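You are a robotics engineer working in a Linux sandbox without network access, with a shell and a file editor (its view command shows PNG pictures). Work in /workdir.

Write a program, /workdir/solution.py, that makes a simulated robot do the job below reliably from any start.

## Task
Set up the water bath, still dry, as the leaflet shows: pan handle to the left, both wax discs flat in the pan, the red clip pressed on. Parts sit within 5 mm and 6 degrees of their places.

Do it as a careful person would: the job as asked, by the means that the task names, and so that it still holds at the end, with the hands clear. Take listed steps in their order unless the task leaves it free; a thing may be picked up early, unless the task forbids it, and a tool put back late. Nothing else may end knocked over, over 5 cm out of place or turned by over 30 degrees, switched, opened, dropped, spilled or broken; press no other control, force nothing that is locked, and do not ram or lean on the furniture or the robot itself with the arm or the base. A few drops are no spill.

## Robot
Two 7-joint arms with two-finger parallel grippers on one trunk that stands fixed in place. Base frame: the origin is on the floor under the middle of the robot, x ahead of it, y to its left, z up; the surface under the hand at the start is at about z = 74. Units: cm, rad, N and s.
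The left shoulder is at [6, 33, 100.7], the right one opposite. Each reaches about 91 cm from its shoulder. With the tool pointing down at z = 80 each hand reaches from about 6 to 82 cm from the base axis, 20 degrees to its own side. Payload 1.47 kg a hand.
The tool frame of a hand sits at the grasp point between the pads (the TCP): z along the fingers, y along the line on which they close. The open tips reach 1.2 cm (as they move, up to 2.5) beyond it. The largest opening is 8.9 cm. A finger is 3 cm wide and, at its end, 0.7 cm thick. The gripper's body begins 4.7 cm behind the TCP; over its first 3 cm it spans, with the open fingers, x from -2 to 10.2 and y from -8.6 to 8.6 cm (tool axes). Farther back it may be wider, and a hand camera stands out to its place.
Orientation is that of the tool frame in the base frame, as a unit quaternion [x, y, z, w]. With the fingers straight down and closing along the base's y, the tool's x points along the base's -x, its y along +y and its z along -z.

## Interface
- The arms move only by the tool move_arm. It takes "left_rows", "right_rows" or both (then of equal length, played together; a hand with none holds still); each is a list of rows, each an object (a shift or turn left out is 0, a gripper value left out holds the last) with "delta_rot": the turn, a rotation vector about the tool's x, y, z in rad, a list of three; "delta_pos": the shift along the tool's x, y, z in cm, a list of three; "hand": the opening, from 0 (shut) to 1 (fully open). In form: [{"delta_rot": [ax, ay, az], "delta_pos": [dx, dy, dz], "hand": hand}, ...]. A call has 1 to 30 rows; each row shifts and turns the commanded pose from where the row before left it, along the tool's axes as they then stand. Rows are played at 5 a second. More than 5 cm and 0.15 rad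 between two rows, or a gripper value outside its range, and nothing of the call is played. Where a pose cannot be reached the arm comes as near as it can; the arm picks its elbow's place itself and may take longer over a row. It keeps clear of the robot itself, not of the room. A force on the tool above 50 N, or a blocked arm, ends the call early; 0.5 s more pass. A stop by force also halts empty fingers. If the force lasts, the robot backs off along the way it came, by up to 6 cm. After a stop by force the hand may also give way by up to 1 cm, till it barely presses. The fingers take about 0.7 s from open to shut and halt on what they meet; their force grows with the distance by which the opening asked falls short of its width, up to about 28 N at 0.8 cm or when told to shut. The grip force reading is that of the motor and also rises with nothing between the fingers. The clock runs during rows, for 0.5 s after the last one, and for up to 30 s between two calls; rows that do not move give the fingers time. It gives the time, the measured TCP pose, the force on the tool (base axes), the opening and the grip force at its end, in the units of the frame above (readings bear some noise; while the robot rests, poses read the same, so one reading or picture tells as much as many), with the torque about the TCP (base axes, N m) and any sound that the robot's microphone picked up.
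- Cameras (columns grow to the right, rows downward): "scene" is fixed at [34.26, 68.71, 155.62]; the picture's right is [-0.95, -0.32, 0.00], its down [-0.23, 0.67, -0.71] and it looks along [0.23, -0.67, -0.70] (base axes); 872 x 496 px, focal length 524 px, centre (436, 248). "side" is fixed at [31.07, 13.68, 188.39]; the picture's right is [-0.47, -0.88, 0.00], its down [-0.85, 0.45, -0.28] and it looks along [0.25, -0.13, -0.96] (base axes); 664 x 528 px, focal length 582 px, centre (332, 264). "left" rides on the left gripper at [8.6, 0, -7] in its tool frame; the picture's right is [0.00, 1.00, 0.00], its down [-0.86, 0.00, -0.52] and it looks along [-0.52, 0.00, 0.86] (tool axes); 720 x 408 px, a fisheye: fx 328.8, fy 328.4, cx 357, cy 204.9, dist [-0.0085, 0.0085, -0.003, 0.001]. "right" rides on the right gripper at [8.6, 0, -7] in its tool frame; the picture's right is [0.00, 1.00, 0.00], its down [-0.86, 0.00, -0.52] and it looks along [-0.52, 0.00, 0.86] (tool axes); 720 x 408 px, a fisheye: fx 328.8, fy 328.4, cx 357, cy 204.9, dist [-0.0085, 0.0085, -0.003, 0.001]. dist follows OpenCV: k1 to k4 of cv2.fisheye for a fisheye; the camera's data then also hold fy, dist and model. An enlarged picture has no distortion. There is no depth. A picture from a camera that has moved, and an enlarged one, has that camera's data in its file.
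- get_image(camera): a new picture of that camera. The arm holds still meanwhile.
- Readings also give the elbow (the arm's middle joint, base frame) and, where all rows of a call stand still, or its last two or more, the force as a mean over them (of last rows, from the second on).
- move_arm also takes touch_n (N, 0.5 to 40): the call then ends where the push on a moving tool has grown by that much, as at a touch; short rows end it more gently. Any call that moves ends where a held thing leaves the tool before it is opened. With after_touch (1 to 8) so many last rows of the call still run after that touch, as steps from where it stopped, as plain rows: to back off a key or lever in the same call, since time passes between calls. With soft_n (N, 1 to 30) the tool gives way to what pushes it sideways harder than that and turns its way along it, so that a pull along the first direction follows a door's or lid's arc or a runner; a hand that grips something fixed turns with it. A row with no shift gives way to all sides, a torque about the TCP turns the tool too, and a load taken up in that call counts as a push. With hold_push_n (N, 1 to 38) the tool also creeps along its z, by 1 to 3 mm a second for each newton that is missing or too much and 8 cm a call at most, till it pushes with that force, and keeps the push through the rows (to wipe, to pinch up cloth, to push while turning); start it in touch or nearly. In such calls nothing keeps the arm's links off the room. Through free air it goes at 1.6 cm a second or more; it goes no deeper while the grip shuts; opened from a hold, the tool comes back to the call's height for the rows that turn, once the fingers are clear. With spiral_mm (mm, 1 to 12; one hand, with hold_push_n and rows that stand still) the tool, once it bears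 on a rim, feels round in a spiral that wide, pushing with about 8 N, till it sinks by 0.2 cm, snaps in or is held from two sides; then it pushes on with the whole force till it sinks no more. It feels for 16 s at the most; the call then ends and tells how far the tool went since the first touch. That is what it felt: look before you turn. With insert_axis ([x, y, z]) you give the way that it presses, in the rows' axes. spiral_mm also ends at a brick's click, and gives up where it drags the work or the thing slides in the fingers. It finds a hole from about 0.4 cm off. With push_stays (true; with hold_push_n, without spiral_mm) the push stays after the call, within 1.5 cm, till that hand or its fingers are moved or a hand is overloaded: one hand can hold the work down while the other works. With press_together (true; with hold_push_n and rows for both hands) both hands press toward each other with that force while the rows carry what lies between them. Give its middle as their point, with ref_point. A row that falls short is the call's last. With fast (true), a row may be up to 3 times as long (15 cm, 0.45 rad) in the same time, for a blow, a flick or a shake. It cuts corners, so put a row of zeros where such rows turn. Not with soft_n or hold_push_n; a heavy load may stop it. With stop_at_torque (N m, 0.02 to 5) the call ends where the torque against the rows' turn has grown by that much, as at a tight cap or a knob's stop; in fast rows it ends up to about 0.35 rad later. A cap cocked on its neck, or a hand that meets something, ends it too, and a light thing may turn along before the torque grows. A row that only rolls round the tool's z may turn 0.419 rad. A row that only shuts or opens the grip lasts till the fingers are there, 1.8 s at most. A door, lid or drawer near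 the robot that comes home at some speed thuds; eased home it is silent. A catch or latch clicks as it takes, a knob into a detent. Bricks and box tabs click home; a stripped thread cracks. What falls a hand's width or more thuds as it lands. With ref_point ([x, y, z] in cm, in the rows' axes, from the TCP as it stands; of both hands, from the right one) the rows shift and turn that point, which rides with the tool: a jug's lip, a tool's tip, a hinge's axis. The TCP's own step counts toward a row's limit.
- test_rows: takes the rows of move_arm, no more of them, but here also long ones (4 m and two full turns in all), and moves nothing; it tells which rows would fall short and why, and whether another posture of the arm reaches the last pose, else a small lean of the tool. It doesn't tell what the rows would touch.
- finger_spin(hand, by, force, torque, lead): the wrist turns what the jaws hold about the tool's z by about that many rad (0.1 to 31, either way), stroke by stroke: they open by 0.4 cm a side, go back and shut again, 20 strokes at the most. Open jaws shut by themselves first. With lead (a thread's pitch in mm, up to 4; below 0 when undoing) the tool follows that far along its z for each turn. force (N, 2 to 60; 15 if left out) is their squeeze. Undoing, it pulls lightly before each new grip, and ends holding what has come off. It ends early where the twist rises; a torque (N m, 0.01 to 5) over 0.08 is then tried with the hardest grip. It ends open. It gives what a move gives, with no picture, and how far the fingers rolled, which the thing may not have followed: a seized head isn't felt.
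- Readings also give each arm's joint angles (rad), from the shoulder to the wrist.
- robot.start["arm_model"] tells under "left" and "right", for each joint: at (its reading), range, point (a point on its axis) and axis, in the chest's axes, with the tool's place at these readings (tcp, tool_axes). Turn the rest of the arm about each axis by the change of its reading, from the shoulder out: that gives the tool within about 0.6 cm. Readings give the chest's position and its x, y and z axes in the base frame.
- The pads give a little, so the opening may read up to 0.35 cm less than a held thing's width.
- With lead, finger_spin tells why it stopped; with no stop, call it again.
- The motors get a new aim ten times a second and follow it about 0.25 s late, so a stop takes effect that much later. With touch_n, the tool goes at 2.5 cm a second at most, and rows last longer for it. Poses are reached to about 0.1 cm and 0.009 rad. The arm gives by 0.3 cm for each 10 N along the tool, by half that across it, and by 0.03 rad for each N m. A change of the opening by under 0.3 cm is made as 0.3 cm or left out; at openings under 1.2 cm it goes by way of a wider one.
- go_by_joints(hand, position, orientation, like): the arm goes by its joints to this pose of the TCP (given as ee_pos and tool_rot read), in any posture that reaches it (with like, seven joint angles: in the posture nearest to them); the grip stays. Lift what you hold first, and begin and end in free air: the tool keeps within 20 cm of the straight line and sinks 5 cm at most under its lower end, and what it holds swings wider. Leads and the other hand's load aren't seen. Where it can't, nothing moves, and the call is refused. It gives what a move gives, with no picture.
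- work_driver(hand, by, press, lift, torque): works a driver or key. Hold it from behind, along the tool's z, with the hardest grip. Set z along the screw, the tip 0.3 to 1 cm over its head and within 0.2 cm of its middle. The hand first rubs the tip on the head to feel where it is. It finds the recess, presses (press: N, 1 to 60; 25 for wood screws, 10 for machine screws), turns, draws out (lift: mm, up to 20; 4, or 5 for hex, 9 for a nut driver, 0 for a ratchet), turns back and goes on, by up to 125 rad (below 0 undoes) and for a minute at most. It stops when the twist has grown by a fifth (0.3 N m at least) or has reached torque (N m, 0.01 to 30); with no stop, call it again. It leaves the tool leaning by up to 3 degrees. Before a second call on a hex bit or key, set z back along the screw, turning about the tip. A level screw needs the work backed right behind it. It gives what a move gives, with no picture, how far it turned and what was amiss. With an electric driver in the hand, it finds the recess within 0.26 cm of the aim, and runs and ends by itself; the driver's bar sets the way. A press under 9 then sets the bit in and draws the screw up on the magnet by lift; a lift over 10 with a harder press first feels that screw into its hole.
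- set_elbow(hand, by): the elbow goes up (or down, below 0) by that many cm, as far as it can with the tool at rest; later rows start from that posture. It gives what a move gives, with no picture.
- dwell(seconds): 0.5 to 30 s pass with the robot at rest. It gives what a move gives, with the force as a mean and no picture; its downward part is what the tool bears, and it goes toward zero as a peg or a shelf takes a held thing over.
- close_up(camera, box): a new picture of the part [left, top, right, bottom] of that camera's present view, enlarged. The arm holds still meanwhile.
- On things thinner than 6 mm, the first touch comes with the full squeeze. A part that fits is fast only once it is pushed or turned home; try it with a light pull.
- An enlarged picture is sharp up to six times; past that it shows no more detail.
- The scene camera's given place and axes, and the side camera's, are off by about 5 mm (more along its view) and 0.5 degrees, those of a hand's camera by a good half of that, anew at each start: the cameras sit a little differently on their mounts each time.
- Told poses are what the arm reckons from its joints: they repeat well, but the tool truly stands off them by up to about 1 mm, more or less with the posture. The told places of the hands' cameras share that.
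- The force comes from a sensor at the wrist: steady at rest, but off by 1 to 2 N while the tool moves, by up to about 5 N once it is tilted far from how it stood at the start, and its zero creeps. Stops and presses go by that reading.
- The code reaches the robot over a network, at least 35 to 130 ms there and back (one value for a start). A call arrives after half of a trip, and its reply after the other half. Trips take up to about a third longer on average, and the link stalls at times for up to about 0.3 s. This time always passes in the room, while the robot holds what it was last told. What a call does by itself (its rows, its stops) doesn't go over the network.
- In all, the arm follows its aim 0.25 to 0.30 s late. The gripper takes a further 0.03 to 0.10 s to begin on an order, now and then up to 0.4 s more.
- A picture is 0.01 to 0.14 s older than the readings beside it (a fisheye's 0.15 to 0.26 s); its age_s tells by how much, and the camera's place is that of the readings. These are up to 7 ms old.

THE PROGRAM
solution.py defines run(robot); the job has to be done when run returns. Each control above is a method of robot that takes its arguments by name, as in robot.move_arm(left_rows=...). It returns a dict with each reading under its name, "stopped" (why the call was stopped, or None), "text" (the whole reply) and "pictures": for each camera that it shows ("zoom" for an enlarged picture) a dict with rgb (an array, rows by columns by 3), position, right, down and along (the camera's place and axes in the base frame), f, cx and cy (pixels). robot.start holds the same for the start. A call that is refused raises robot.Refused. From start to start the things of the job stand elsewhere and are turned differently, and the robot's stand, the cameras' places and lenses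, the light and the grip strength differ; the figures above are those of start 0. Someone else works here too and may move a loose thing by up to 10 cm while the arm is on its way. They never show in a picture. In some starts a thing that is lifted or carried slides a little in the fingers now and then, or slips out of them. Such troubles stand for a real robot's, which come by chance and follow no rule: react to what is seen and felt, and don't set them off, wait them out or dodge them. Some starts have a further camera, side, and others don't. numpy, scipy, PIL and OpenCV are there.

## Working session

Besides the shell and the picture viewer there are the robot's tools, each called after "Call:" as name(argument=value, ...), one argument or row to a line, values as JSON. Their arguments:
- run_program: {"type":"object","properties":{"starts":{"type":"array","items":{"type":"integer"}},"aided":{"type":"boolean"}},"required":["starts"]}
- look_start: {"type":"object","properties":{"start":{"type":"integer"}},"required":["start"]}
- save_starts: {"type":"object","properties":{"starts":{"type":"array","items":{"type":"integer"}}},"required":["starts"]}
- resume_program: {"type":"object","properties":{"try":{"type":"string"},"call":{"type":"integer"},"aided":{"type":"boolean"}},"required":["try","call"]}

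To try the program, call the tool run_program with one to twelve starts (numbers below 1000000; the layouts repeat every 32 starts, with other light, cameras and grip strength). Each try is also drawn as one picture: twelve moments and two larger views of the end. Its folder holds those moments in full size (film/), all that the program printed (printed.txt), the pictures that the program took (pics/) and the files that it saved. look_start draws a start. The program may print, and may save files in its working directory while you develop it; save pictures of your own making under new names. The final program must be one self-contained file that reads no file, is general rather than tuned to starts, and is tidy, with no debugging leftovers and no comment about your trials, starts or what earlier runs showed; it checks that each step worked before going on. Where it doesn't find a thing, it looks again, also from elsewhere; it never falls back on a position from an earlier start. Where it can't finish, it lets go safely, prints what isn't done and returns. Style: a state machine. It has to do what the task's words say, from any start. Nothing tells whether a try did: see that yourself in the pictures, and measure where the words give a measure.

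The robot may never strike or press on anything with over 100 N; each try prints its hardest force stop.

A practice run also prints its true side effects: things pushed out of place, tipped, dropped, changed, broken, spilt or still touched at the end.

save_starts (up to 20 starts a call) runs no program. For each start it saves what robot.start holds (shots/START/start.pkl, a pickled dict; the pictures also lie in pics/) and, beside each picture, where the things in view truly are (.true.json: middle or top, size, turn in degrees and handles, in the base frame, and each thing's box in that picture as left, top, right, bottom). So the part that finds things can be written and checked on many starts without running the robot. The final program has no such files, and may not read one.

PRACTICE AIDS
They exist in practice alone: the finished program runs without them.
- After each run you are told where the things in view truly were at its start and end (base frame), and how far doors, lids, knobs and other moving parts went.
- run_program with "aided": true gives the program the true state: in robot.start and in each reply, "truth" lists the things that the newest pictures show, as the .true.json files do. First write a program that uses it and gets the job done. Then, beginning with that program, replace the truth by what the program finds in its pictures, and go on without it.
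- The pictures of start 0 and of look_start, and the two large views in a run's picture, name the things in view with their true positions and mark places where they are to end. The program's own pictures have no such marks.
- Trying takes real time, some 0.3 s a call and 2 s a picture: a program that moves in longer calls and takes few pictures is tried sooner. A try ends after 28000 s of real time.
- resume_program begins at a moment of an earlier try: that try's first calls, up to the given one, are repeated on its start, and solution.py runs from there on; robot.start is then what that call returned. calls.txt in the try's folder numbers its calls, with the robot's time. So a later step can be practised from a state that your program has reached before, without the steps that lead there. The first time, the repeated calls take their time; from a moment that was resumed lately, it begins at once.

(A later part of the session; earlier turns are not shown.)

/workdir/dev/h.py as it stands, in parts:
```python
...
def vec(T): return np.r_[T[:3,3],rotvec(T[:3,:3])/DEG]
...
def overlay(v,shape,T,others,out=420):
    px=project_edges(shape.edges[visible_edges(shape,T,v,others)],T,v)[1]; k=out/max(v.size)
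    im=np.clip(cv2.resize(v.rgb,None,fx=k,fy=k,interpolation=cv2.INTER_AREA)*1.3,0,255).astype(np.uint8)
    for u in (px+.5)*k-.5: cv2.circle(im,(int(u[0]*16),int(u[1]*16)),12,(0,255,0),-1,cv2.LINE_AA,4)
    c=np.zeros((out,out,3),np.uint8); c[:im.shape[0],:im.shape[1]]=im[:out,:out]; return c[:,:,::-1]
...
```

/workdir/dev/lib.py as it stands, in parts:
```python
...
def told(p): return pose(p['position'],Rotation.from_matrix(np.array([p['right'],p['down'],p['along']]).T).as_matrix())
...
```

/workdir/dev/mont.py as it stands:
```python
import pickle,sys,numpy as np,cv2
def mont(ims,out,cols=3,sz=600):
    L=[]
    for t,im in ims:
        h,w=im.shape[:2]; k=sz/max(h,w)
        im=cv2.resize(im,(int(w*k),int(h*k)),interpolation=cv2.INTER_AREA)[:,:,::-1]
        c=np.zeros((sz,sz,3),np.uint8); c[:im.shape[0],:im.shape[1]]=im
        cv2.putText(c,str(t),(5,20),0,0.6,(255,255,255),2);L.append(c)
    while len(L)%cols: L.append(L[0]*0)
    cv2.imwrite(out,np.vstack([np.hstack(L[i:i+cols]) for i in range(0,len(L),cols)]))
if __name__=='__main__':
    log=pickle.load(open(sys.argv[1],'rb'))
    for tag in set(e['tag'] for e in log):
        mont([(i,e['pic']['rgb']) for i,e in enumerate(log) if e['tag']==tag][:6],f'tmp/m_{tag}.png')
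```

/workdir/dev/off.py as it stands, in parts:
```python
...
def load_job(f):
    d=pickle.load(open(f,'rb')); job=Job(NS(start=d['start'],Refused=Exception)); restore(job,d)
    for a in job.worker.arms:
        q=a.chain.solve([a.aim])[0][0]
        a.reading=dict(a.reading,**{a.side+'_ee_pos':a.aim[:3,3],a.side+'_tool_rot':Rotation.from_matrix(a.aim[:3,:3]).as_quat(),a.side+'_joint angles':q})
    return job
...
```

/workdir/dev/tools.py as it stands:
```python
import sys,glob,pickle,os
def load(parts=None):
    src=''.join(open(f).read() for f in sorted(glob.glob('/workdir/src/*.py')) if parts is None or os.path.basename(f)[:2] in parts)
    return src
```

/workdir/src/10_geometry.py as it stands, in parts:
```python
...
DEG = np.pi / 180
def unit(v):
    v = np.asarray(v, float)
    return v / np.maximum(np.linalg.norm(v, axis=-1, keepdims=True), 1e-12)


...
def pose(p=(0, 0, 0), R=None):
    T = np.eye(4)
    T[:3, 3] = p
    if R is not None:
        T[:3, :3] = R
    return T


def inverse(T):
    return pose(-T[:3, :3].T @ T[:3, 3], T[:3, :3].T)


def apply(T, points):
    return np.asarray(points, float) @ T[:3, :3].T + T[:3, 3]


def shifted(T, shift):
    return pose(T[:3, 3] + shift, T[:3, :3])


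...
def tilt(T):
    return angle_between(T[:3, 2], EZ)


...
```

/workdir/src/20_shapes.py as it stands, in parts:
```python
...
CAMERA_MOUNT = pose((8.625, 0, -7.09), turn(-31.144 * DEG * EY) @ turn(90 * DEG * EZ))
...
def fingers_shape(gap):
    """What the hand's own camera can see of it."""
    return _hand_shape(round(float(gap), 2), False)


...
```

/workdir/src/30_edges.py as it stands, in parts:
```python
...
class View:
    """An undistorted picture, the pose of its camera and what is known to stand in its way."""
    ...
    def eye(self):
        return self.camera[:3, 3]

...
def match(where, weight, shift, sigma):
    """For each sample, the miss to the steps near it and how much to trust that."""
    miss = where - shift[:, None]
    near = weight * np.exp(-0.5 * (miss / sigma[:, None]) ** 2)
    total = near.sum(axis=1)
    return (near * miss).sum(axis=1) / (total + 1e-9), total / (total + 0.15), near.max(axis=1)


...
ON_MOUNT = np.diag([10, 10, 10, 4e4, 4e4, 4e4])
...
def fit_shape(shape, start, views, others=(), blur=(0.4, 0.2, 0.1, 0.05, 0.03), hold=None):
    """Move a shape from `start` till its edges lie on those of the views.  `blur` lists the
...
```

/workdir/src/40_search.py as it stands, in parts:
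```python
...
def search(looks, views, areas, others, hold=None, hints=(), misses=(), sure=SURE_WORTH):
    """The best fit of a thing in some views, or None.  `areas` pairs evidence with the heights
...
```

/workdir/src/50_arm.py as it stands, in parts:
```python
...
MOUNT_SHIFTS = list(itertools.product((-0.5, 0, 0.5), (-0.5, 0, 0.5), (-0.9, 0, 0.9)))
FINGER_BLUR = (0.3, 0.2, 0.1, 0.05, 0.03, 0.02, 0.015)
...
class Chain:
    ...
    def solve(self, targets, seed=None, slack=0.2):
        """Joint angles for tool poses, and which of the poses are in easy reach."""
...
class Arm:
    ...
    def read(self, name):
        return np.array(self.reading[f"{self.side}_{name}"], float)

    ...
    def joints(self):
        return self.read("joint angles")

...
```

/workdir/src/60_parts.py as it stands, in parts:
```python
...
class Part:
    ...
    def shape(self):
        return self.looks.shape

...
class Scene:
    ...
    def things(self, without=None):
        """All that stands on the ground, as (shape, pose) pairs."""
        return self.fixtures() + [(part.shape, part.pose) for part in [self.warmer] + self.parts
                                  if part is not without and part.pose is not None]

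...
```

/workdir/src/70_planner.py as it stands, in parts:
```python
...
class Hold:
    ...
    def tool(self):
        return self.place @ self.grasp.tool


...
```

```bash
cd /workdir && cat src/30_edges.py; python3 - <<'E'
import glob,re,collections
import numpy as np
rows=[]
for f in sorted(glob.glob('/workdir/runs/04[0-6]_start*/dev.txt')):
    L=open(f).read().split('\n')
    if not L or 'START' not in L[0]: continue
    res=collections.defaultdict(list); pend=None
    cal=[l for l in L if ' cal ' in l]
    for l in L:
        m=re.match(r'\s+#(\d+) inspect (.*?) ([\d.]+) \[(.*?)\] (\d+) d \[(.*?)\] at \[(.*?)\]',l)
        if m:
            at=np.array(m.group(7).split(),float); sc=np.array(m.group(4).split(),float)
            if abs(at[2]-75.3)<0.7 and m.group(2) in('pot','trivet','collar','pan','lower wax disc','upper wax disc') and abs(at[1])>14:
                res['L' if at[1]>0 else 'R'].append((at[2]-75.3,np.nanmin(sc)))
    print(f.split('/')[3],*[f"{k} n{len(v)} dz {np.median(np.array(v)[:,0]):+.2f} sc {np.median(np.array(v)[:,1]):.2f} |" for k,v in sorted(res.items())])
E
```

```text
# ---------------------------------------------------------------------------------------------
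# Fitting shapes to pictures
# ---------------------------------------------------------------------------------------------

class View:
    """An undistorted picture, the pose of its camera and what is known to stand in its way."""

    def __init__(self, picture, camera, covers=()):
        self.f, self.centre = picture["f"], np.array([picture["cx"], picture["cy"]]) - 0.5
        self.camera, self.covers = camera, list(covers)
        self.rgb = picture["rgb"]
        self.size = np.array(self.rgb.shape[1::-1])
        self.smooth = cv2.GaussianBlur(self.rgb.astype(np.float32), (0, 0), 0.8)

    @property
    def eye(self):
        return self.camera[:3, 3]

    def project(self, points):
        """Pixels and depths of points of the base frame."""
        local = (points - self.eye) @ self.camera[:3, :3]
        depth = np.maximum(local[..., 2], 1e-3)
        return self.centre + self.f * local[..., :2] / depth[..., None], depth

    def rays(self, pixels):
        flat = (np.asarray(pixels, float) - self.centre) / self.f
        local = np.concatenate([flat, np.ones(flat.shape[:-1] + (1,))], axis=-1)
        return unit(local @ self.camera[:3, :3].T)

    def on_level(self, pixels, z):
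        rays = self.rays(pixels)
        return self.eye + rays * ((z - self.eye[2]) / np.minimum(rays[..., 2:], -1e-3))

    def holds(self, pixels, border=3):
        return np.all((pixels > border) & (pixels < self.size - 1 - border), axis=-1)

    def sees(self, points, others=()):
        """Which points lie in the picture with nothing in front of them."""
        seen = self.holds(self.project(points)[0])
        seen[seen] = in_sight(points[seen], self.eye, self.covers + list(others))
        return seen


def in_sight(points, eye, things):
    """Which points none of the things hides from an eye."""
    seen = np.ones(len(points), bool)
    for shape, T in things:
        back = inverse(T)
        seen[seen] = ~shape.blocks(apply(back, points[seen]), apply(back, eye), 0.05)
    return seen


def sample(image, pixels):
    pixels = pixels.astype(np.float32)
    return cv2.remap(image, pixels[..., 0], pixels[..., 1], cv2.INTER_LINEAR,
                     borderMode=cv2.BORDER_REPLICATE)


def facing_edges(shape, eye):
    """Indices of the edge samples of a shape that show from a point of its own frame."""
    edges = shape.edges
    sight = unit(eye - edges[:, :3])
    front_a = np.sum(sight * edges[:, 6:9], axis=1) > 0
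    front_b = np.sum(sight * edges[:, 9:12], axis=1) > 0
    end_on = np.abs(np.sum(sight * edges[:, 3:6], axis=1)) > 0.97
    index = np.flatnonzero(((front_a != front_b) | (front_a & (edges[:, 12] > 0))) & ~end_on)
    return index[~shape.blocks(edges[index, :3], eye, -0.02)]


def visible_edges(shape, T, view, others=()):
    """Indices of the edge samples of a shape at pose T that show in a view."""
    index = facing_edges(shape, apply(inverse(T), view.eye))
    return index[view.sees(apply(T, shape.edges[index, :3]), others)]


def project_edges(edges, T, view):
    """Points, pixels, the edges' normals in the picture, and depths."""
    points = apply(T, edges[:, :3])
    pixels, depth = view.project(points)
    ahead = view.project(points + 0.01 * edges[:, 3:6] @ T[:3, :3].T)[0]
    along = unit(ahead - pixels)
    return points, pixels, along[:, ::-1] * [-1, 1], depth


def find_steps(view, pixels, normals, reach):
    """Steps of colour along each normal: their offsets in pixels and weights from 0 to 1."""
    offsets = np.arange(-reach - 2, reach + 3)
    along = normals[:, ::-1] * [1, -1]
    line = pixels[:, None] + offsets[None, :, None] * normals[:, None]
    profile = sum(sample(view.smooth, line + k * along[:, None]) for k in (-3, -1.5, 0, 1.5, 3)) / 5
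    rise = profile[:, 2:] - profile[:, :-2]
    slope = np.linalg.norm(rise, axis=2)
    contrast = np.linalg.norm(rise[:, 1:-1] / (profile[:, 2:-2] + 25), axis=2)
    before, here, after = slope[:, :-2], slope[:, 1:-1], slope[:, 2:]
    peak = (here > before) & (here >= after)
    where = offsets[2:-2] + 0.5 * (before - after) / np.minimum(before - 2 * here + after, -1e-6)
    weight = np.where(peak, contrast ** 2 / (contrast ** 2 + 0.09 ** 2), 0)
    return np.where(peak, where, 0), weight


def pixel_rates(view, points, normals, depth, about):
    """How far each edge moves along its normal for a shift and a turn about a point."""
    flat = (view.project(points)[0] - view.centre) / view.f
    local = np.column_stack([normals, -np.sum(normals * flat, axis=1)]) * (view.f / depth)[:, None]
    rate = local @ view.camera[:3, :3].T
    return np.hstack([rate, np.cross(points - about, rate)])


def match(where, weight, shift, sigma):
    """For each sample, the miss to the steps near it and how much to trust that."""
    miss = where - shift[:, None]
    near = weight * np.exp(-0.5 * (miss / sigma[:, None]) ** 2)
    total = near.sum(axis=1)
    return (near * miss).sum(axis=1) / (total + 1e-9), total / (total + 0.15), near.max(axis=1)


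FREE = np.diag([1, 1, 1, 5, 5, 5.0])
LEVEL = np.diag([1, 1, 1, 1e8, 1e8, 5.0])
SLIDING = np.diag([1, 1, 1e6, 1e8, 1e8, 5.0])
SHIFTING = np.diag([1, 1, 1e6, 1e9, 1e9, 1e9])
IN_FINGERS = np.diag([1, 100, 1, 300, 5, 300.0])
ON_MOUNT = np.diag([10, 10, 10, 4e4, 4e4, 4e4])


@dataclass
class Fit:
    pose: np.ndarray
    score: float = 0.0
    count: int = 0
    scores: list = field(default_factory=list)
    spread: float = np.inf


def fit_shape(shape, start, views, others=(), blur=(0.4, 0.2, 0.1, 0.05, 0.03), hold=None):
    """Move a shape from `start` till its edges lie on those of the views.  `blur` lists the
    shrinking search widths in cm; `hold` is a 6 x 6 stiffness that ties the pose to `start`."""
    T = start
    about = apply(start, shape.centre)
    hold = FREE if hold is None else hold
    normal = hold
    for width in blur:
        batches = []
        for view in views:
            index = visible_edges(shape, T, view, others)
            if len(index) >= 5:
                points, pixels, normals, depth = project_edges(shape.edges[index], T, view)
                sigma = np.maximum(width * view.f / depth, 0.9)
                steps = find_steps(view, pixels, normals, int(min(3 * sigma.max() + 1, 70)))
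                batches.append((pixel_rates(view, points, normals, depth, about), sigma, *steps))
        if not batches:
            return Fit(T)
        moved = T @ inverse(start)
        gone = np.concatenate([apply(moved, about) - about, rotvec(moved[:3, :3])])
        step = np.zeros(6)
        for _ in range(7):
            normal, right = hold.astype(float), -hold @ (gone + step)
            for rates, sigma, where, weight in batches:
                miss, trust, _ = match(where, weight, rates @ step, sigma)
                weighted = rates.T * (0.25 * trust / sigma ** 2)
                normal, right = normal + weighted @ rates, right + weighted @ miss
            step = step + 1.4 * np.linalg.solve(normal, right)
        T = nudged(T, step, about)
    fit = rate_shape(shape, T, views, others)
    fit.spread = np.sqrt(np.linalg.eigvalsh(np.linalg.inv(normal)[:3, :3])[-1])
    return fit


def rate_shape(shape, T, views, others=(), width=0.04):
    """The share of a shape's visible edges that the views bear out."""
    fit, total = Fit(T), 0.0
    for view in views:
        index = visible_edges(shape, T, view, others)
        if len(index) < 5:
            fit.scores.append(np.nan)
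            continue
        _, pixels, normals, depth = project_edges(shape.edges[index], T, view)
        sigma = np.maximum(width * view.f / depth, 1.0)
        steps = find_steps(view, pixels, normals, int(min(3 * sigma.max() + 1, 70)))
        support = match(*steps, np.zeros(len(index)), sigma)[2]
        fit.scores.append(support.mean())
        fit.count += len(index)
        total += support.sum()
    fit.score = total / max(fit.count, 1)
    return fit

040_start13 L n3 dz +0.05 sc 0.82 | R n2 dz +0.06 sc 0.80 |
040_start15 L n2 dz +0.01 sc 0.82 | R n2 dz -0.00 sc 0.79 |
040_start16 L n4 dz +0.01 sc 0.79 | R n3 dz +0.14 sc 0.72 |
040_start18 L n2 dz -0.09 sc 0.81 | R n2 dz +0.04 sc 0.79 |
040_start19 L n3 dz +0.02 sc 0.81 | R n1 dz -0.04 sc 0.81 |
040_start37 L n4 dz +0.02 sc 0.82 | R n2 dz +0.07 sc 0.74 |
040_start41 L n5 dz +0.08 sc 0.76 | R n1 dz +0.08 sc 0.72 |
040_start43 L n4 dz +0.05 sc 0.79 | R n2 dz +0.05 sc 0.83 |
040_start44 L n3 dz +0.03 sc 0.73 | R n2 dz +0.02 sc 0.73 |
040_start50 L n2 dz -0.05 sc 0.78 | R n2 dz +0.01 sc 0.78 |
040_start52 L n4 dz +0.06 sc 0.78 | R n1 dz +0.08 sc 0.73 |
040_start9 L n5 dz +0.10 sc 0.80 | R n1 dz +0.15 sc 0.87 |
041_start42
041_start46 L n5 dz +0.11 sc 0.79 | R n1 dz +0.12 sc 0.70 |
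041_start49
045_start100 L n5 dz +0.05 sc 0.77 | R n2 dz +0.07 sc 0.73 |
045_start101 L n4 dz +0.08 sc 0.82 | R n2 dz -0.03 sc 0.79 |
045_start102 L n6 dz +0.11 sc 0.78 | R n2 dz -0.06 sc 0.76 |
045_start103 L n3 dz +0.06 sc 0.82 | R n4 dz +0.08 sc 0.76 |
045_start81 L n5 dz +0.09 sc 0.74 | R n1 dz -0.03 sc 0.85 |
045_start82 L n2 dz -0.10 sc 0.80 | R n2 dz +0.02 sc 0.70 |
045_start83 L n3 dz +0.05 sc 0.83 | R n1 dz +0.10 sc 0.65 |
045_start84 L n4 dz +0.06 sc 0.82 | R n1 dz +0.07 sc 0.73 |
045_start96 L n2 dz -0.05 sc 0.81 | R n2 dz -0.02 sc 0.84 |
045_start97 L n5 dz +0.07 sc 0.81 | R n2 dz +0.03 sc 0.77 |
045_start98 L n3 dz +0.00 sc 0.81 | R n2 dz -0.00 sc 0.84 |
045_start99 L n4 dz +0.05 sc 0.82 | R n2 dz +0.09 sc 0.69 |
046_start104 L n4 dz +0.03 sc 0.78 | R n2 dz +0.01 sc 0.75 |
046_start105 L n5 dz +0.10 sc 0.74 | R n1 dz +0.02 sc 0.83 |
046_start106 L n5 dz +0.06 sc 0.80 | R n1 dz +0.01 sc 0.84 |
046_start107 L n4 dz +0.07 sc 0.81 | R n2 dz +0.03 sc 0.85 |
046_start108 L n3 dz -0.10 sc 0.81 | R n2 dz -0.11 sc 0.74 |
046_start109 L n3 dz -0.07 sc 0.80 | R n3 dz +0.06 sc 0.78 |
046_start110 L n7 dz -0.26 sc 0.75 | R n2 dz +0.09 sc 0.67 |
046_start111 L n2 dz +0.01 sc 0.81 | R n2 dz -0.06 sc 0.81 |
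046_start112 L n4 dz +0.13 sc 0.73 | R n2 dz +0.12 sc 0.77 |
046_start128 L n3 dz +0.02 sc 0.80 | R n1 dz +0.06 sc 0.83 |
046_start129 L n5 dz +0.07 sc 0.72 | R n2 dz +0.04 sc 0.70 |
046_start130 L n3 dz +0.04 sc 0.81 | R n2 dz +0.05 sc 0.80 |
```

```bash
cd /workdir && head -12 runs/046_start110/dev.txt | cut -c1-220; ls runs/046_start110 | grep "^v0[0-2]"; ls runs/046_start110/pics | head -24; cat dev/off.py
```

```text
#0 t0 w0 cpu0 START 
#2 t7 w3 cpu1 SURVEY 
  #37 inspect warmer 0.68 [0.6  0.75] 403 d [-0.14  0.09 -0.05 -0.   -0.    0.42] at [63.05  3.18 75.34] tilt 0.0 hd -90.0
  leaf True cal [(np.True_, array([ 0.14,  0.38, -0.28, -0.08,  0.15,  0.01])), (np.True_, array([ 0.17, -0.17,  0.39,  0.2 , -0.12, -0.12]))] []
#37 t72 w152 cpu25 REVIEW 
#37 t72 w152 cpu25 CHOOSE 
#37 t72 w156 cpu26 CHECK lower wax disc
  #45 inspect lower wax disc 0.79 [0.75 0.82] 255 d [-0.14 -0.02 -0.25 -0.    0.    0.  ] at [63.03 17.54 75.14] tilt 0.0 hd -90.0
#45 t89 w168 cpu27 PLAN lower wax disc
  plan False 0.0 l w5.18 g6.8 c0.0 sl0 at[63.03 17.54 77.73] cam0 -> l w5.18 g5.9 c0.0 sl0 at[58.03 19.18 77.93] cam45
#45 t89 w219 cpu40 PICK lower wax disc
  #48 glance lower wax disc 0.82 [0.82] 127 d [-0.02  0.01  0.    0.    0.   -0.  ] at [63.01 17.54 75.14] tilt 0.0 hd -90.0
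000_left.json
000_left.png
000_right.json
000_right.png
000_scene.json
000_scene.png
000_side.json
000_side.png
007_zoom.json
007_zoom.png
011_zoom.json
011_zoom.png
015_zoom.json
015_zoom.png
018_zoom.json
018_zoom.png
024_zoom.json
024_zoom.png
028_zoom.json
028_zoom.png
032_zoom.json
032_zoom.png
035_zoom.json
035_zoom.png
from lib import *
from types import SimpleNamespace as NS
_h=open('/workdir/dev/h.py').read()
exec(_h[_h.index('def snap'):_h.index('def staged')])
def load_job(f):
    d=pickle.load(open(f,'rb')); job=Job(NS(start=d['start'],Refused=Exception)); restore(job,d)
    for a in job.worker.arms:
        q=a.chain.solve([a.aim])[0][0]
        a.reading=dict(a.reading,**{a.side+'_ee_pos':a.aim[:3,3],a.side+'_tool_rot':Rotation.from_matrix(a.aim[:3,:3]).as_quat(),a.side+'_joint angles':q})
    return job
def load_views(f):
    d=pickle.load(open(f,'rb'))
    d['V']=[View(v,v['camera'],[(fingers_shape(d['gap']),v['tool'])]) for v in d['views']]
    return d
def pic_views(run,names,job,gap=8.88):
    out=[]
    for n in names:
        j=json.load(open(f'{run}/pics/{n:03d}_zoom.json')); j['rgb']=cv2.imread(f'{run}/pics/{n:03d}_zoom.png')[:,:,::-1].copy()
        T=told(j); tool=T@inverse(CAMERA_MOUNT)
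        arm=job.worker.arms[0 if j.get('side',None)=='left' or (j.get('side') is None and n in LEFTS) else 1]
        out.append(View(j,T@arm.camera_error,[(fingers_shape(gap),tool)]))
    return out
LEFTS=set()
```

```bash
cd /workdir && cat dev/lib.py | head -50; head -20 runs/046_start110/calls.txt; python3 - <<'E'
import sys; sys.path.insert(0,'dev')
from off import *
run='runs/046_start110'
ims=[]
for n,gap in ((7,6.5),(11,3.0)):
    j=json.load(open(f'{run}/pics/{n:03d}_zoom.json')); print({k:v for k,v in j.items()})
    j['rgb']=cv2.imread(f'{run}/pics/{n:03d}_zoom.png')[:,:,::-1].copy()
    ims.append(j['rgb'][:,:,::-1])
cv2.imwrite('tmp/a.png',np.hstack([cv2.resize(i,(700,700)) for i in ims]))
E
```

```text
import sys; sys.path.insert(0,'/workdir/dev')
from tools import *
from mont import mont
import time,json
exec(load())
np.set_printoptions(precision=3,suppress=True,linewidth=170)
def told(p): return pose(p['position'],Rotation.from_matrix(np.array([p['right'],p['down'],p['along']]).T).as_matrix())
def mkview(e,err=None):
    T=told(e['pic']); return View(e['pic'],T@(np.eye(4) if err is None else err[e['cam']]),[(fingers_shape(e['state'][e['cam']+'_finger_gap']),T@inverse(CAMERA_MOUNT))])
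def overlay(v,items,others=(),crop=True,out=600,pad=30):
    px=[]
    for sh,T in items:
        i=visible_edges(sh,T,v,others); px.append(project_edges(sh.edges[i],T,v)[1])
    px=np.vstack(px)
    lo,hi=(px.min(0)-pad,px.max(0)+pad) if crop and len(px) else (np.zeros(2),v.size)
    k=out/max(hi-lo); M=np.array([[k,0,-k*lo[0]],[0,k,-k*lo[1]]])
    im=cv2.warpAffine(v.rgb,M,(out,out),flags=cv2.INTER_CUBIC); im=np.clip(im*1.3,0,255).astype(np.uint8)
    for u in (px-lo)*k: cv2.circle(im,(int(u[0]*16),int(u[1]*16)),16,(0,255,0),-1,cv2.LINE_AA,4)
    return im
def vec(T): return np.r_[T[:3,3],rotvec(T[:3,:3])/DEG]
def calib(e):
    v=mkview(e); sh,T=v.covers.pop(); 
    f=fit_shape(sh,T,[v],blur=(.3,.2,.1,.05,.03,.02,.015),hold=np.diag([10,10,10,4e4,4e4,4e4]))
    return inverse(v.camera)@T@inverse(f.pose)@v.camera,f
def survey(k,run='008'):
    log=pickle.load(open(f'/workdir/runs/{run}_start{k}/log.pkl','rb'))
    err={e['cam']:calib(e)[0] for e in log if e['tag']=='fingers'}
    truth={(t['name'],tuple(t['centre'])):t for e in log for t in e['truth'] or []}
    tr={}
    for (n,c),t in truth.items():
        if not any(np.linalg.norm(np.subtract(c,u['centre']))<1 for u in tr.get(n,[])): tr.setdefault(n,[]).append(t)
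    return [mkview(e,err) for e in log if e['tag']=='survey'],[mkview(e,err) for e in log if e['tag']=='leaflet'],tr
1 3.5 s go_by_joints
2 6.6 s go_by_joints
3 8.0 s move_arm
4 9.2 s move_arm
5 10.3 s dwell
6 10.4 s close_up
7 13.0 s move_arm
8 14.1 s dwell
9 14.2 s close_up
10 17.1 s move_arm
11 18.1 s dwell
12 18.2 s close_up
13 20.7 s move_arm
14 21.8 s dwell
15 21.9 s close_up
16 25.2 s move_arm
17 26.6 s move_arm
18 27.6 s move_arm
19 28.7 s dwell
20 28.8 s close_up
{'position': [66.51, 39.98, 124.85], 'right': [0.0018, -1.0, -0.005], 'down': [-0.9878, -0.0025, 0.1559], 'along': [-0.156, 0.0047, -0.9878], 'f': 472.9, 'cx': 361.1, 'cy': 322.6, 'age_s': 0.201}
{'position': [66.51, 39.98, 124.85], 'right': [0.0018, -1.0, -0.0051], 'down': [-0.9878, -0.0025, 0.1559], 'along': [-0.1559, 0.0048, -0.9878], 'f': 734.8, 'cx': 361.4, 'cy': 148.6, 'age_s': 0.217}
```

View /workdir/tmp/a.png

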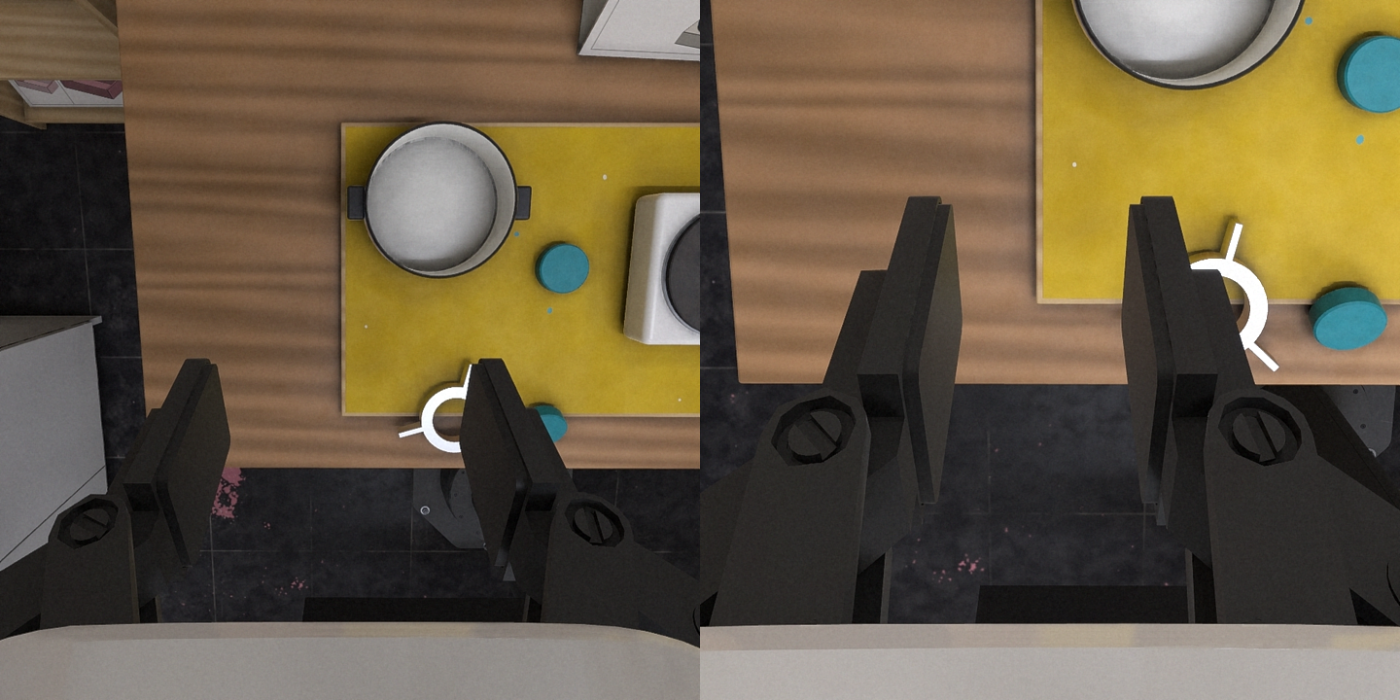

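```bash
cd /workdir && sed -n 1,110p src/10_geometry.py
```

```text
# ---------------------------------------------------------------------------------------------
# Poses and solids
# ---------------------------------------------------------------------------------------------

EX, EY, EZ = np.eye(3)
DEG = np.pi / 180


def unit(v):
    v = np.asarray(v, float)
    return v / np.maximum(np.linalg.norm(v, axis=-1, keepdims=True), 1e-12)


def wrap(angle, period=2 * np.pi):
    return (angle + period / 2) % period - period / 2


def turn(rotvec):
    return Rotation.from_rotvec(rotvec).as_matrix()


def rotvec(R):
    return Rotation.from_matrix(R).as_rotvec()


def turn_onto(a, b):
    """The smallest rotation that takes direction a to direction b."""
    axis = np.cross(a, b)
    if np.linalg.norm(axis) < 1e-9:
        axis = np.cross(a, EX if abs(a[0]) < 0.9 else EY)
    return turn(unit(axis) * angle_between(a, b))


def angle_between(a, b):
    return np.arccos(np.clip(np.sum(unit(a) * unit(b), axis=-1), -1, 1))


def pose(p=(0, 0, 0), R=None):
    T = np.eye(4)
    T[:3, 3] = p
    if R is not None:
        T[:3, :3] = R
    return T


def inverse(T):
    return pose(-T[:3, :3].T @ T[:3, 3], T[:3, :3].T)


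def apply(T, points):
    return np.asarray(points, float) @ T[:3, :3].T + T[:3, 3]


def shifted(T, shift):
    return pose(T[:3, 3] + shift, T[:3, :3])


def nudged(T, step, about):
    """T shifted by step[:3] and turned by step[3:] about a point."""
    R = turn(step[3:])
    return pose(about + step[:3] + R @ (T[:3, 3] - about), R @ T[:3, :3])


def blend(a, b, share):
    return pose(a[:3, 3] + share * (b[:3, 3] - a[:3, 3]),
                a[:3, :3] @ turn(share * rotvec(a[:3, :3].T @ b[:3, :3])))


def separation(a, b):
    """The distance and the angle between two poses."""
    return np.linalg.norm(a[:3, 3] - b[:3, 3]), np.linalg.norm(rotvec(a[:3, :3].T @ b[:3, :3]))


def heading(T):
    return np.arctan2(T[1, 0], T[0, 0])


def tilt(T):
    return angle_between(T[:3, 2], EZ)


def levelled(T, centre):
    """T turned about a point of its own frame till its z stands upright."""
    return nudged(T, np.concatenate([np.zeros(3), rotvec(turn_onto(T[:3, 2], EZ))]), apply(T, centre))


def ring_points(count):
    a = np.arange(count) * 2 * np.pi / count
    return np.stack([np.cos(a), np.sin(a), 0 * a], axis=1)


def edge_rows(points, tangent, face_a, face_b, crease):
    """Edge samples as rows: point, tangent, the normals of both faces, and whether the edge
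    shows where it is no outline."""
    columns = [np.broadcast_to(c, np.shape(points)) for c in (points, tangent, face_a, face_b)]
    return np.hstack(columns + [np.full((len(points), 1), float(crease))])


def line_points(a, b, spacing):
    count = max(1, int(np.linalg.norm(b - a) / spacing + 0.37))
    return a + np.outer((np.arange(count) + 0.5) / count, b - a)


class Tube:
    """A hollow or full cylinder along z.  `rims` names the circles that show as edges: outer
    (o) or inner (i), top (t) or bottom (b)."""

    def __init__(self, inner, outer, z0, z1, at=(0, 0), rims="ot ob it ib", sides=True):
        self.inner, self.outer, self.z0, self.z1 = inner, outer, z0, z1
```

```bash
cd /workdir && sed -n 1,200p dev/h.py | head -75 | cut -c1-260; du -sh runs; df -h /workdir | tail -1
```

```text
# ---- development harness
import pickle,time as _t,os,traceback
np.set_printoptions(precision=2,suppress=True,linewidth=170)
OPT=__OPT__
_log=open('dev.txt','w'); _jl=open('joints.txt','w')
def D(*a): print(*a,file=_log,flush=True)
def vec(T): return np.r_[T[:3,3],rotvec(T[:3,:3])/DEG]
class Rec:
    def __init__(s,r): s._r=r; s.start=r.start; s.Refused=r.Refused; s.n=0; s.clock=0; s.truth=None; s.views=[]
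    def __getattr__(s,n):
        f=getattr(s._r,n)
        def g(**k):
            r=f(**k); s.n+=1; s.clock=r.get('clock',s.clock)
            if r.get('truth'): s.truth=r['truth']
            if n in('move_arm','go_by_joints'):
                side='left' if 'left_rows' in k or k.get('hand')=='left' else 'right'; print(s.n,side,*r[side+'_ee_pos'],*r[side+'_tool_rot'],*r[side+'_joint angles'],*r[side+'_elbow'],r[side+'_finger_gap'],*r[side+'_contact_force'],file=_jl,flush=True)
            snd=[l for l in r['text'].split('\n') if l.startswith('heard')]
            if r.get('stopped') or snd:
                side='left' if 'left_rows' in k else 'right'
                D(f'   #{s.n} {n} stop:',(r.get('stopped') or '').replace('the force on the tool changed by as much as was asked; the commanded pose now lies on the row\'s line, as far along as the tool got','touch'),snd,np.array(r.get(side+'_contact_force',[]
            return r
        return g
_fit=fit_shape; FITS=[]
def fit_shape(shape,start,views,others=(),*a,**k):
    f=_fit(shape,start,views,others,*a,**k); FITS.append((shape,start,views,others,f)); del FITS[:-40]; return f
def overlay(v,shape,T,others,out=420):
    px=project_edges(shape.edges[visible_edges(shape,T,v,others)],T,v)[1]; k=out/max(v.size)
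    im=np.clip(cv2.resize(v.rgb,None,fx=k,fy=k,interpolation=cv2.INTER_AREA)*1.3,0,255).astype(np.uint8)
    for u in (px+.5)*k-.5: cv2.circle(im,(int(u[0]*16),int(u[1]*16)),12,(0,255,0),-1,cv2.LINE_AA,4)
    c=np.zeros((out,out,3),np.uint8); c[:im.shape[0],:im.shape[1]]=im[:out,:out]; return c[:,:,::-1]
def traced(cls,name):
    f=getattr(cls,name)
    def g(self,*a,**k):
        global DEPTH
        if not DEPTH: FITS.clear()
        DEPTH+=1; part=a[0] if a and name!='measure_grip' else self.held; before=part.pose; grip=self.grip
        try: return f(self,*a,**k)
        finally:
            DEPTH-=1; mine=[x for x in FITS if x[0] is part.shape]; n=ROBOT.n
            if mine:
                sh,st,vs,oth,ft=min(mine,key=lambda x:separation(x[4].pose,part.pose)[0]) if part.pose is not before else max(mine,key=lambda x:x[4].score)
                ch=vec(inverse(grip.tool)@self.grip.tool) if name=='measure_grip' else np.r_[part.pose[:3,3]-before[:3,3],rotvec(part.pose[:3,:3]@before[:3,:3].T)/DEG]
                D(f'  #{n} {name} {part.name}',round(float(ft.score),2),np.array(ft.scores),ft.count,'d',ch,'at',part.pose[:3,3],f'tilt {tilt(ft.pose)/DEG:.1f} hd {heading(part.pose)/DEG:.1f}')
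                cv2.imwrite(f'v{n:03d}_{name[:4]}_{part.name[:5].strip()}.jpg',np.hstack([overlay(v,sh,ft.pose,oth) for v in vs]))
                if OPT.get('views'): pickle.dump(dict(part=part.name,start=st,pose=ft.pose,views=[dict(rgb=v.rgb,f=v.f,cx=v.centre[0]+.5,cy=v.centre[1]+.5,camera=v.camera,tool=v.covers[0][1]) for v in vs],gap=self.arm.gap,scene=snap(JOB)),open(f'v{n:03d}_{name
    setattr(cls,name,g)
DEPTH=0
_mv=Arm.move
def move(a,targets,*x,**k):
    r=_mv(a,targets,*x,**k)
    if not r: print('   miss',a.tool[:3,3]-a.aim[:3,3],rotvec(a.tool[:3,:3]@a.aim[:3,:3].T)/DEG,file=_jl,flush=True)
    return r
Arm.move=move
for _n in('inspect','glance','measure_grip'): traced(Worker,_n)
_w=Worker.watch
def watch(self):
    FITS.clear(); part=self.held; b0=part.base.pose; p0=self.arm.tool@inverse(self.grip.tool)
    try: return _w(self)
    finally:
        ims=[]
        for p,T0_ in((part,p0),(part.base,b0)):
            mine=[x for x in FITS if x[0] is p.shape]
            if mine and mine[0][2]:
                sh,st,vs,oth,ft=min(mine,key=lambda x:separation(x[4].pose,p.pose)[0])
                D(f'  #{ROBOT.n} watch {p.name}',round(float(ft.score),2),np.array(ft.scores),ft.count,'d',np.r_[ft.pose[:3,3]-T0_[:3,3],rotvec(ft.pose[:3,:3]@T0_[:3,:3].T)/DEG],f'spread {ft.spread:.3f}',[v.eye.round(0) for v in vs] if p is part else '')
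                ims.append(np.hstack([overlay(v,sh,ft.pose,oth) for v in vs]))
        if ims:
            cv2.imwrite(f'v{ROBOT.n:03d}_watch_{part.name[:5].strip()}.jpg',np.vstack(ims))
            if OPT.get('views'): pickle.dump(dict(part=part.name,start=p0,base=b0,hand=self.arm.tool,hgap=self.arm.gap,views=[dict(rgb=v.rgb,f=v.f,cx=v.centre[0]+.5,cy=v.centre[1]+.5,camera=v.camera,tool=v.covers[0][1]) for v in vs],gap=FULL_GAP,scene=snap(JOB
Worker.watch=watch
_fp=Worker.find_parts
def find_parts(self,views):
    before=snap(JOB); r=_fp(self,views)
    if not r: pickle.dump(dict(views=[dict(rgb=v.rgb,f=v.f,cx=v.centre[0]+.5,cy=v.centre[1]+.5,camera=v.camera,tool=v.covers[0][1]) for v in views],gap=FULL_GAP,scene=before,start=START),open(f'survey{ROBOT.n:03d}.pkl','wb'))
11G	runs
/dev/vda        252G   12G   70G  15% /
```

```bash
cd /workdir && cat > dev/cal2.py <<'E'
# collect, per inspection, what the single views say
import sys,glob,re; sys.path.insert(0,'/workdir/dev')
from off import *
import pickle
STILL=np.diag([1,1,1,1e8,1e8,1e8])
def single(shape,T,v,others):
    about=apply(T,shape.centre)
    f=fit_shape(shape,T,[v],others,(0.15,0.08,0.05,0.03),STILL)
    return f.pose[:3,3]-T[:3,3],f.score,f.count
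out={}
for run in sorted(sum((glob.glob(f'/workdir/runs/{p}_start*') for p in sys.argv[1:]),[])):
    calls=[int(l.split()[0]) for l in open(run+'/calls.txt') if 'close_up' in l]
    pics=sorted(glob.glob(run+'/pics/*_zoom.json'),key=lambda s:int(s.split('/')[-1].split('_')[0]))
    if len(calls)!=len(pics): print(run,len(calls),len(pics))
    states=sorted((int(re.search(r'/s(\d+)_',f).group(1)),f) for f in glob.glob(run+'/s*_*.pkl') if re.search(r'/s(\d+)_',f))
    rec=[]
    for l in open(run+'/dev.txt'):
        m=re.match(r'\s+#(\d+) inspect (.*?) ([\d.]+) \[',l)
        if not m or float(m.group(3))<0.5: continue
        n=int(m.group(1)); nxt=[f for k,f in states if k==n]
        if not nxt: continue
        job=load_job(nxt[0]); sc=job.scene; part=[p for p in [sc.warmer]+sc.parts if p.name==m.group(2)][0]; arm=job.worker.arm
        if part.pose is None or arm is None: continue
        ks=[i for i,c in enumerate(calls) if c<=n][-2:]
        if ks[-1]>=len(pics): continue
        V=[]
        for i in ks:
            j=json.load(open(pics[i])); j['rgb']=cv2.imread(pics[i][:-4]+'png')[:,:,::-1].copy(); T=told(j)
            V.append(View(j,T@arm.camera_error,[(fingers_shape(8.88),T@inverse(CAMERA_MOUNT))]))
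        oth=sc.things(part); s=[single(part.shape,part.pose,v,oth) for v in V]
        rec.append(dict(n=n,name=part.name,arm=arm.side,about=apply(part.pose,part.shape.centre),z=part.pose[2,3],tilt=tilt(part.pose),cams=[v.camera for v in V],s=s))
    out[run.split('/')[-1]]=rec; print(run,len(rec),flush=True)
pickle.dump(out,open('/workdir/tmp/cal2.pkl','wb'))
E
time python3 dev/cal2.py 045 046
```

```text
/workdir/runs/045_start100 22
/workdir/runs/045_start101 20
/workdir/runs/045_start102 25
/workdir/runs/045_start103 25
/workdir/runs/045_start81 21
/workdir/runs/045_start82 20
/workdir/runs/045_start83 22
/workdir/runs/045_start84 22
/workdir/runs/045_start96 20
/workdir/runs/045_start97 24
/workdir/runs/045_start98 22
/workdir/runs/045_start99 21
/workdir/runs/046_start104 22
/workdir/runs/046_start105 25
/workdir/runs/046_start106 21
/workdir/runs/046_start107 23
/workdir/runs/046_start108 22
/workdir/runs/046_start109 23
/workdir/runs/046_start110 34
/workdir/runs/046_start111 24
/workdir/runs/046_start112 22
/workdir/runs/046_start128 42
/workdir/runs/046_start129 25
/workdir/runs/046_start130 21
real	0m55.059s
user	0m48.970s
sys	0m2.122s
```

```bash
cd /workdir && cat > dev/cal3.py <<'E'
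import sys; sys.path.insert(0,'/workdir/dev')
from lib import *
import pickle
D=pickle.load(open('/workdir/tmp/cal2.pkl','rb'))
PIV=apply(inverse(CAMERA_MOUNT),np.array([0,0,0.5]))
def A(cam,about):
    R=cam[:3,:3]; r=about-apply(cam,PIV)
    return np.column_stack([np.cross(R[:,k],r) for k in range(3)])
def HC(e,lat=0.05,dep=0.1):
    H=A(e['cams'][0],e['about'])-A(e['cams'][1],e['about']); y=e['s'][1][0]-e['s'][0][0]
    C=0
    for c in e['cams']:
        d=unit(e['about']-c[:3,3]); C=C+lat**2*np.eye(3)+dep**2*np.outer(d,d)
    return H,y,C
pre=[];post=[];loo=[]
for run,rec in D.items():
    for side in('left','right'):
        E=[e for e in rec if e['arm']==side and min(s[1] for s in e['s'])>0.55 and min(s[2] for s in e['s'])>100 and e['name'] not in('thermometer',)]
        if not E: continue
        N=np.eye(3)/(0.3*DEG)**2; b=np.zeros(3); parts=[]
        for e in E:
            H,y,C=HC(e); W=np.linalg.inv(C); parts.append((H.T@W@H,H.T@W@y))
        Nt=N+sum(p[0] for p in parts); bt=sum(p[1] for p in parts); d=np.linalg.solve(Nt,bt)
        r0=[np.linalg.norm(HC(e)[1]) for e in E]
        r1=[np.linalg.norm(HC(e)[1]-HC(e)[0]@np.linalg.solve(Nt-p[0],bt-p[1])) for e,p in zip(E,parts)]
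        eff=[np.linalg.norm((A(e['cams'][0],e['about'])+A(e['cams'][1],e['about']))[:2]@d/2) for e in E]
        print(run,side[0],len(E),'delta',(d/DEG).round(2),'sd',(np.sqrt(np.diag(np.linalg.inv(Nt)))/DEG).round(2),f'disc {np.mean(r0):.2f} -> {np.mean(r1):.2f}  effect {np.mean(eff):.2f}')
        pre+=r0; post+=r1
print(np.percentile(pre,[50,90,99]),np.percentile(post,[50,90,99]))
E
python3 dev/cal3.py
```

```text
045_start100 l 9 delta [ 0.13 -0.02 -0.04] sd [0.07 0.1  0.28] disc 0.08 -> 0.06  effect 0.02
045_start100 r 8 delta [ 0.21  0.01 -0.02] sd [0.08 0.09 0.27] disc 0.10 -> 0.07  effect 0.03
045_start101 l 10 delta [ 0.04 -0.    0.01] sd [0.08 0.09 0.29] disc 0.05 -> 0.05  effect 0.01
045_start101 r 7 delta [ 0.05 -0.04  0.01] sd [0.08 0.09 0.28] disc 0.06 -> 0.08  effect 0.01
045_start102 l 19 delta [0.09 0.03 0.04] sd [0.05 0.08 0.26] disc 0.06 -> 0.06  effect 0.01
045_start102 r 2 delta [ 0.04 -0.1  -0.03] sd [0.12 0.12 0.29] disc 0.06 -> 0.03  effect 0.02
045_start103 l 10 delta [ 0.08  0.06 -0.02] sd [0.06 0.09 0.28] disc 0.06 -> 0.05  effect 0.01
045_start103 r 11 delta [0.22 0.05 0.04] sd [0.07 0.09 0.28] disc 0.09 -> 0.05  effect 0.03
045_start81 l 11 delta [0.15 0.04 0.03] sd [0.07 0.09 0.27] disc 0.08 -> 0.05  effect 0.02
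045_start81 r 6 delta [0.17 0.04 0.  ] sd [0.09 0.1  0.29] disc 0.08 -> 0.06  effect 0.02
045_start82 l 6 delta [ 0.02 -0.01  0.02] sd [0.11 0.12 0.29] disc 0.07 -> 0.08  effect 0.00
045_start82 r 10 delta [0.02 0.06 0.02] sd [0.06 0.08 0.27] disc 0.07 -> 0.07  effect 0.01
045_start83 l 8 delta [ 0.07 -0.01 -0.03] sd [0.1  0.12 0.28] disc 0.06 -> 0.07  effect 0.01
045_start83 r 10 delta [ 0.03 -0.08 -0.08] sd [0.07 0.09 0.28] disc 0.10 -> 0.10  effect 0.02
045_start84 l 16 delta [ 0.1   0.   -0.06] sd [0.06 0.08 0.26] disc 0.10 -> 0.10  effect 0.01
045_start84 r 2 delta [ 0.15 -0.01 -0.01] sd [0.13 0.12 0.29] disc 0.08 -> 0.05  effect 0.03
045_start96 l 8 delta [0.03 0.07 0.03] sd [0.09 0.1  0.29] disc 0.07 -> 0.07  effect 0.01
045_start96 r 9 delta [0.04 0.01 0.01] sd [0.07 0.09 0.27] disc 0.05 -> 0.05  effect 0.00
045_start97 l 13 delta [ 0.08 -0.02  0.04] sd [0.06 0.09 0.27] disc 0.07 -> 0.06  effect 0.01
045_start97 r 5 delta [0.17 0.03 0.01] sd [0.09 0.09 0.29] disc 0.07 -> 0.06  effect 0.02
045_start98 l 11 delta [ 0.03  0.02 -0.01] sd [0.07 0.1  0.28] disc 0.06 -> 0.07  effect 0.00
045_start98 r 6 delta [-0.17 -0.   -0.  ] sd [0.08 0.09 0.29] disc 0.09 -> 0.08  effect 0.02
045_start99 l 10 delta [ 0.06 -0.01  0.02] sd [0.08 0.1  0.28] disc 0.07 -> 0.06  effect 0.01
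045_start99 r 7 delta [0.11 0.06 0.03] sd [0.08 0.09 0.29] disc 0.08 -> 0.08  effect 0.02
046_start104 l 10 delta [ 0.07 -0.02 -0.04] sd [0.06 0.08 0.29] disc 0.06 -> 0.05  effect 0.01
046_start104 r 7 delta [ 0.14  0.01 -0.  ] sd [0.09 0.09 0.29] disc 0.10 -> 0.10  effect 0.02
046_start105 l 14 delta [-0.02 -0.11 -0.04] sd [0.06 0.09 0.27] disc 0.08 -> 0.07  effect 0.02
046_start105 r 7 delta [ 0.08 -0.07 -0.01] sd [0.09 0.1  0.28] disc 0.07 -> 0.07  effect 0.01
046_start106 l 9 delta [ 0.05 -0.06  0.01] sd [0.07 0.09 0.28] disc 0.05 -> 0.05  effect 0.01
046_start106 r 9 delta [ 0.11 -0.08  0.02] sd [0.07 0.09 0.28] disc 0.08 -> 0.07  effect 0.02
046_start107 l 10 delta [ 0.01 -0.05  0.01] sd [0.07 0.09 0.29] disc 0.06 -> 0.07  effect 0.01
046_start107 r 9 delta [ 0.08 -0.02  0.01] sd [0.08 0.09 0.28] disc 0.06 -> 0.07  effect 0.01
046_start108 l 7 delta [ 0.14 -0.   -0.01] sd [0.09 0.11 0.28] disc 0.07 -> 0.06  effect 0.02
046_start108 r 10 delta [ 0.09  0.1  -0.  ] sd [0.07 0.08 0.27] disc 0.08 -> 0.06  effect 0.02
046_start109 l 9 delta [0.1  0.01 0.02] sd [0.09 0.11 0.28] disc 0.08 -> 0.08  effect 0.02
046_start109 r 10 delta [0.19 0.03 0.02] sd [0.07 0.09 0.29] disc 0.09 -> 0.06  effect 0.03
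046_start110 l 19 delta [-0.39 -0.02  0.02] sd [0.05 0.08 0.27] disc 0.18 -> 0.10  effect 0.06
046_start110 r 11 delta [ 0.17 -0.02 -0.03] sd [0.08 0.08 0.28] disc 0.08 -> 0.07  effect 0.02
046_start111 l 7 delta [ 0.03  0.02 -0.  ] sd [0.1  0.11 0.29] disc 0.06 -> 0.07  effect 0.01
046_start111 r 12 delta [ 0.09  0.01 -0.02] sd [0.06 0.08 0.27] disc 0.07 -> 0.07  effect 0.01
046_start112 l 10 delta [0.13 0.07 0.02] sd [0.08 0.1  0.28] disc 0.07 -> 0.05  effect 0.02
046_start112 r 8 delta [ 0.17 -0.06  0.  ] sd [0.07 0.08 0.28] disc 0.10 -> 0.07  effect 0.02
046_start128 l 19 delta [-0.08  0.04  0.06] sd [0.04 0.07 0.28] disc 0.06 -> 0.05  effect 0.01
046_start128 r 22 delta [-0.   -0.    0.09] sd [0.04 0.07 0.28] disc 0.05 -> 0.05  effect 0.00
046_start129 l 17 delta [ 0.13 -0.11 -0.04] sd [0.05 0.08 0.26] disc 0.09 -> 0.06  effect 0.02
046_start129 r 4 delta [ 0.22 -0.08 -0.01] sd [0.1  0.1  0.29] disc 0.11 -> 0.06  effect 0.04
046_start130 l 12 delta [ 0.02 -0.02  0.03] sd [0.07 0.09 0.29] disc 0.05 -> 0.06  effect 0.00
046_start130 r 5 delta [-0.01 -0.03  0.  ] sd [0.09 0.09 0.29] disc 0.04 -> 0.05  effect 0.01
[0.069 0.128 0.233] [0.058 0.113 0.185]
```

```bash
cd /workdir && grep -n "def fingers_shape" -B3 -A28 src/20_shapes.py; cat > dev/cal4.py <<'E'
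import sys; sys.path.insert(0,'/workdir/dev')
from off import *
run='runs/046_start110'
J={int(l.split()[0]):l.split() for l in open(run+'/joints.txt') if l[0]!=' '}
ims=[]
for n,c in ((7,4),(11,7)):
    gap=float(J[c][19]); print(gap)
    j=json.load(open(f'{run}/pics/{n:03d}_zoom.json')); j['rgb']=cv2.imread(f'{run}/pics/{n:03d}_zoom.png')[:,:,::-1].copy()
    T=told(j); tool=T@inverse(CAMERA_MOUNT); v=View(j,T); fingers=fingers_shape(gap)
    fits=[fit_shape(fingers,shifted(tool,v.camera[:3,:3]@s),[v],blur=FINGER_BLUR,hold=ON_MOUNT) for s in MOUNT_SHIFTS]
    fits.sort(key=lambda f:-f.score); last=None
    for f in fits[:14]:
        e=vec(inverse(v.camera)@tool@inverse(f.pose)@v.camera); print(round(f.score,3),f.count,e.round(2))
    f=fits[0]; v.rgb=np.clip(v.rgb*1.8,0,255).astype(np.uint8)
    ims.append(overlay(v,[(fingers,f.pose)],out=800))
cv2.imwrite('tmp/a.png',np.hstack(ims)[:,:,::-1])
E
python3 dev/cal4.py
```

```text
105-    return Shape(finger_solids(gap, 1) + finger_solids(gap, -1) + [HAND_BODY] + WRIST * whole, 0.15)
106-
107-
108:def fingers_shape(gap):
109-    """What the hand's own camera can see of it."""
110-    return _hand_shape(round(float(gap), 2), False)
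111-
112-
113-def hand_shape(gap):
114-    """All that must keep clear of things."""
115-    return _hand_shape(round(float(gap), 1), True)
116-
6.48
0.771 339 [ 0.14  0.39 -0.27 -0.06  0.15  0.04]
0.771 339 [ 0.14  0.39 -0.27 -0.06  0.17  0.04]
0.771 339 [ 0.14  0.38 -0.27 -0.08  0.17  0.04]
0.771 339 [ 0.14  0.38 -0.27 -0.07  0.15  0.04]
0.771 339 [ 0.14  0.38 -0.27 -0.06  0.16  0.04]
0.771 339 [ 0.14  0.38 -0.27 -0.07  0.16  0.04]
0.771 339 [ 0.14  0.39 -0.27 -0.04  0.16  0.04]
0.77 339 [ 0.14  0.39 -0.27 -0.04  0.15  0.04]
0.77 339 [ 0.14  0.39 -0.27 -0.04  0.17  0.04]
0.77 339 [ 0.14  0.39 -0.27 -0.02  0.16  0.04]
0.77 339 [ 0.14  0.39 -0.27 -0.06  0.15  0.04]
0.77 339 [ 0.14  0.38 -0.27 -0.07  0.15  0.04]
0.77 339 [ 0.14  0.39 -0.27 -0.06  0.16  0.04]
0.769 339 [ 0.14  0.39 -0.27 -0.04  0.16  0.04]
3.0
0.801 337 [ 0.14  0.39 -0.29 -0.01  0.17 -0.  ]
0.801 337 [ 0.14  0.39 -0.29 -0.01  0.17  0.  ]
0.801 337 [ 0.14  0.39 -0.29 -0.01  0.16 -0.  ]
0.801 337 [ 0.14  0.39 -0.29 -0.    0.16 -0.  ]
0.801 337 [ 0.14  0.39 -0.29  0.01  0.16 -0.  ]
0.801 337 [ 0.14  0.39 -0.29  0.01  0.17  0.  ]
0.801 337 [ 0.14  0.39 -0.29  0.01  0.17 -0.  ]
0.801 337 [ 0.14  0.39 -0.29 -0.03  0.17  0.  ]
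0.801 337 [ 0.14  0.39 -0.29 -0.01  0.17  0.  ]
0.801 337 [ 0.14  0.38 -0.29 -0.04  0.17  0.  ]
0.801 337 [ 0.14  0.39 -0.29 -0.03  0.16 -0.  ]
0.801 337 [ 0.14  0.39 -0.29 -0.02  0.17  0.  ]
0.801 337 [ 0.14  0.39 -0.29 -0.02  0.17 -0.  ]
0.801 337 [ 0.14  0.38 -0.29 -0.04  0.16 -0.  ]
```

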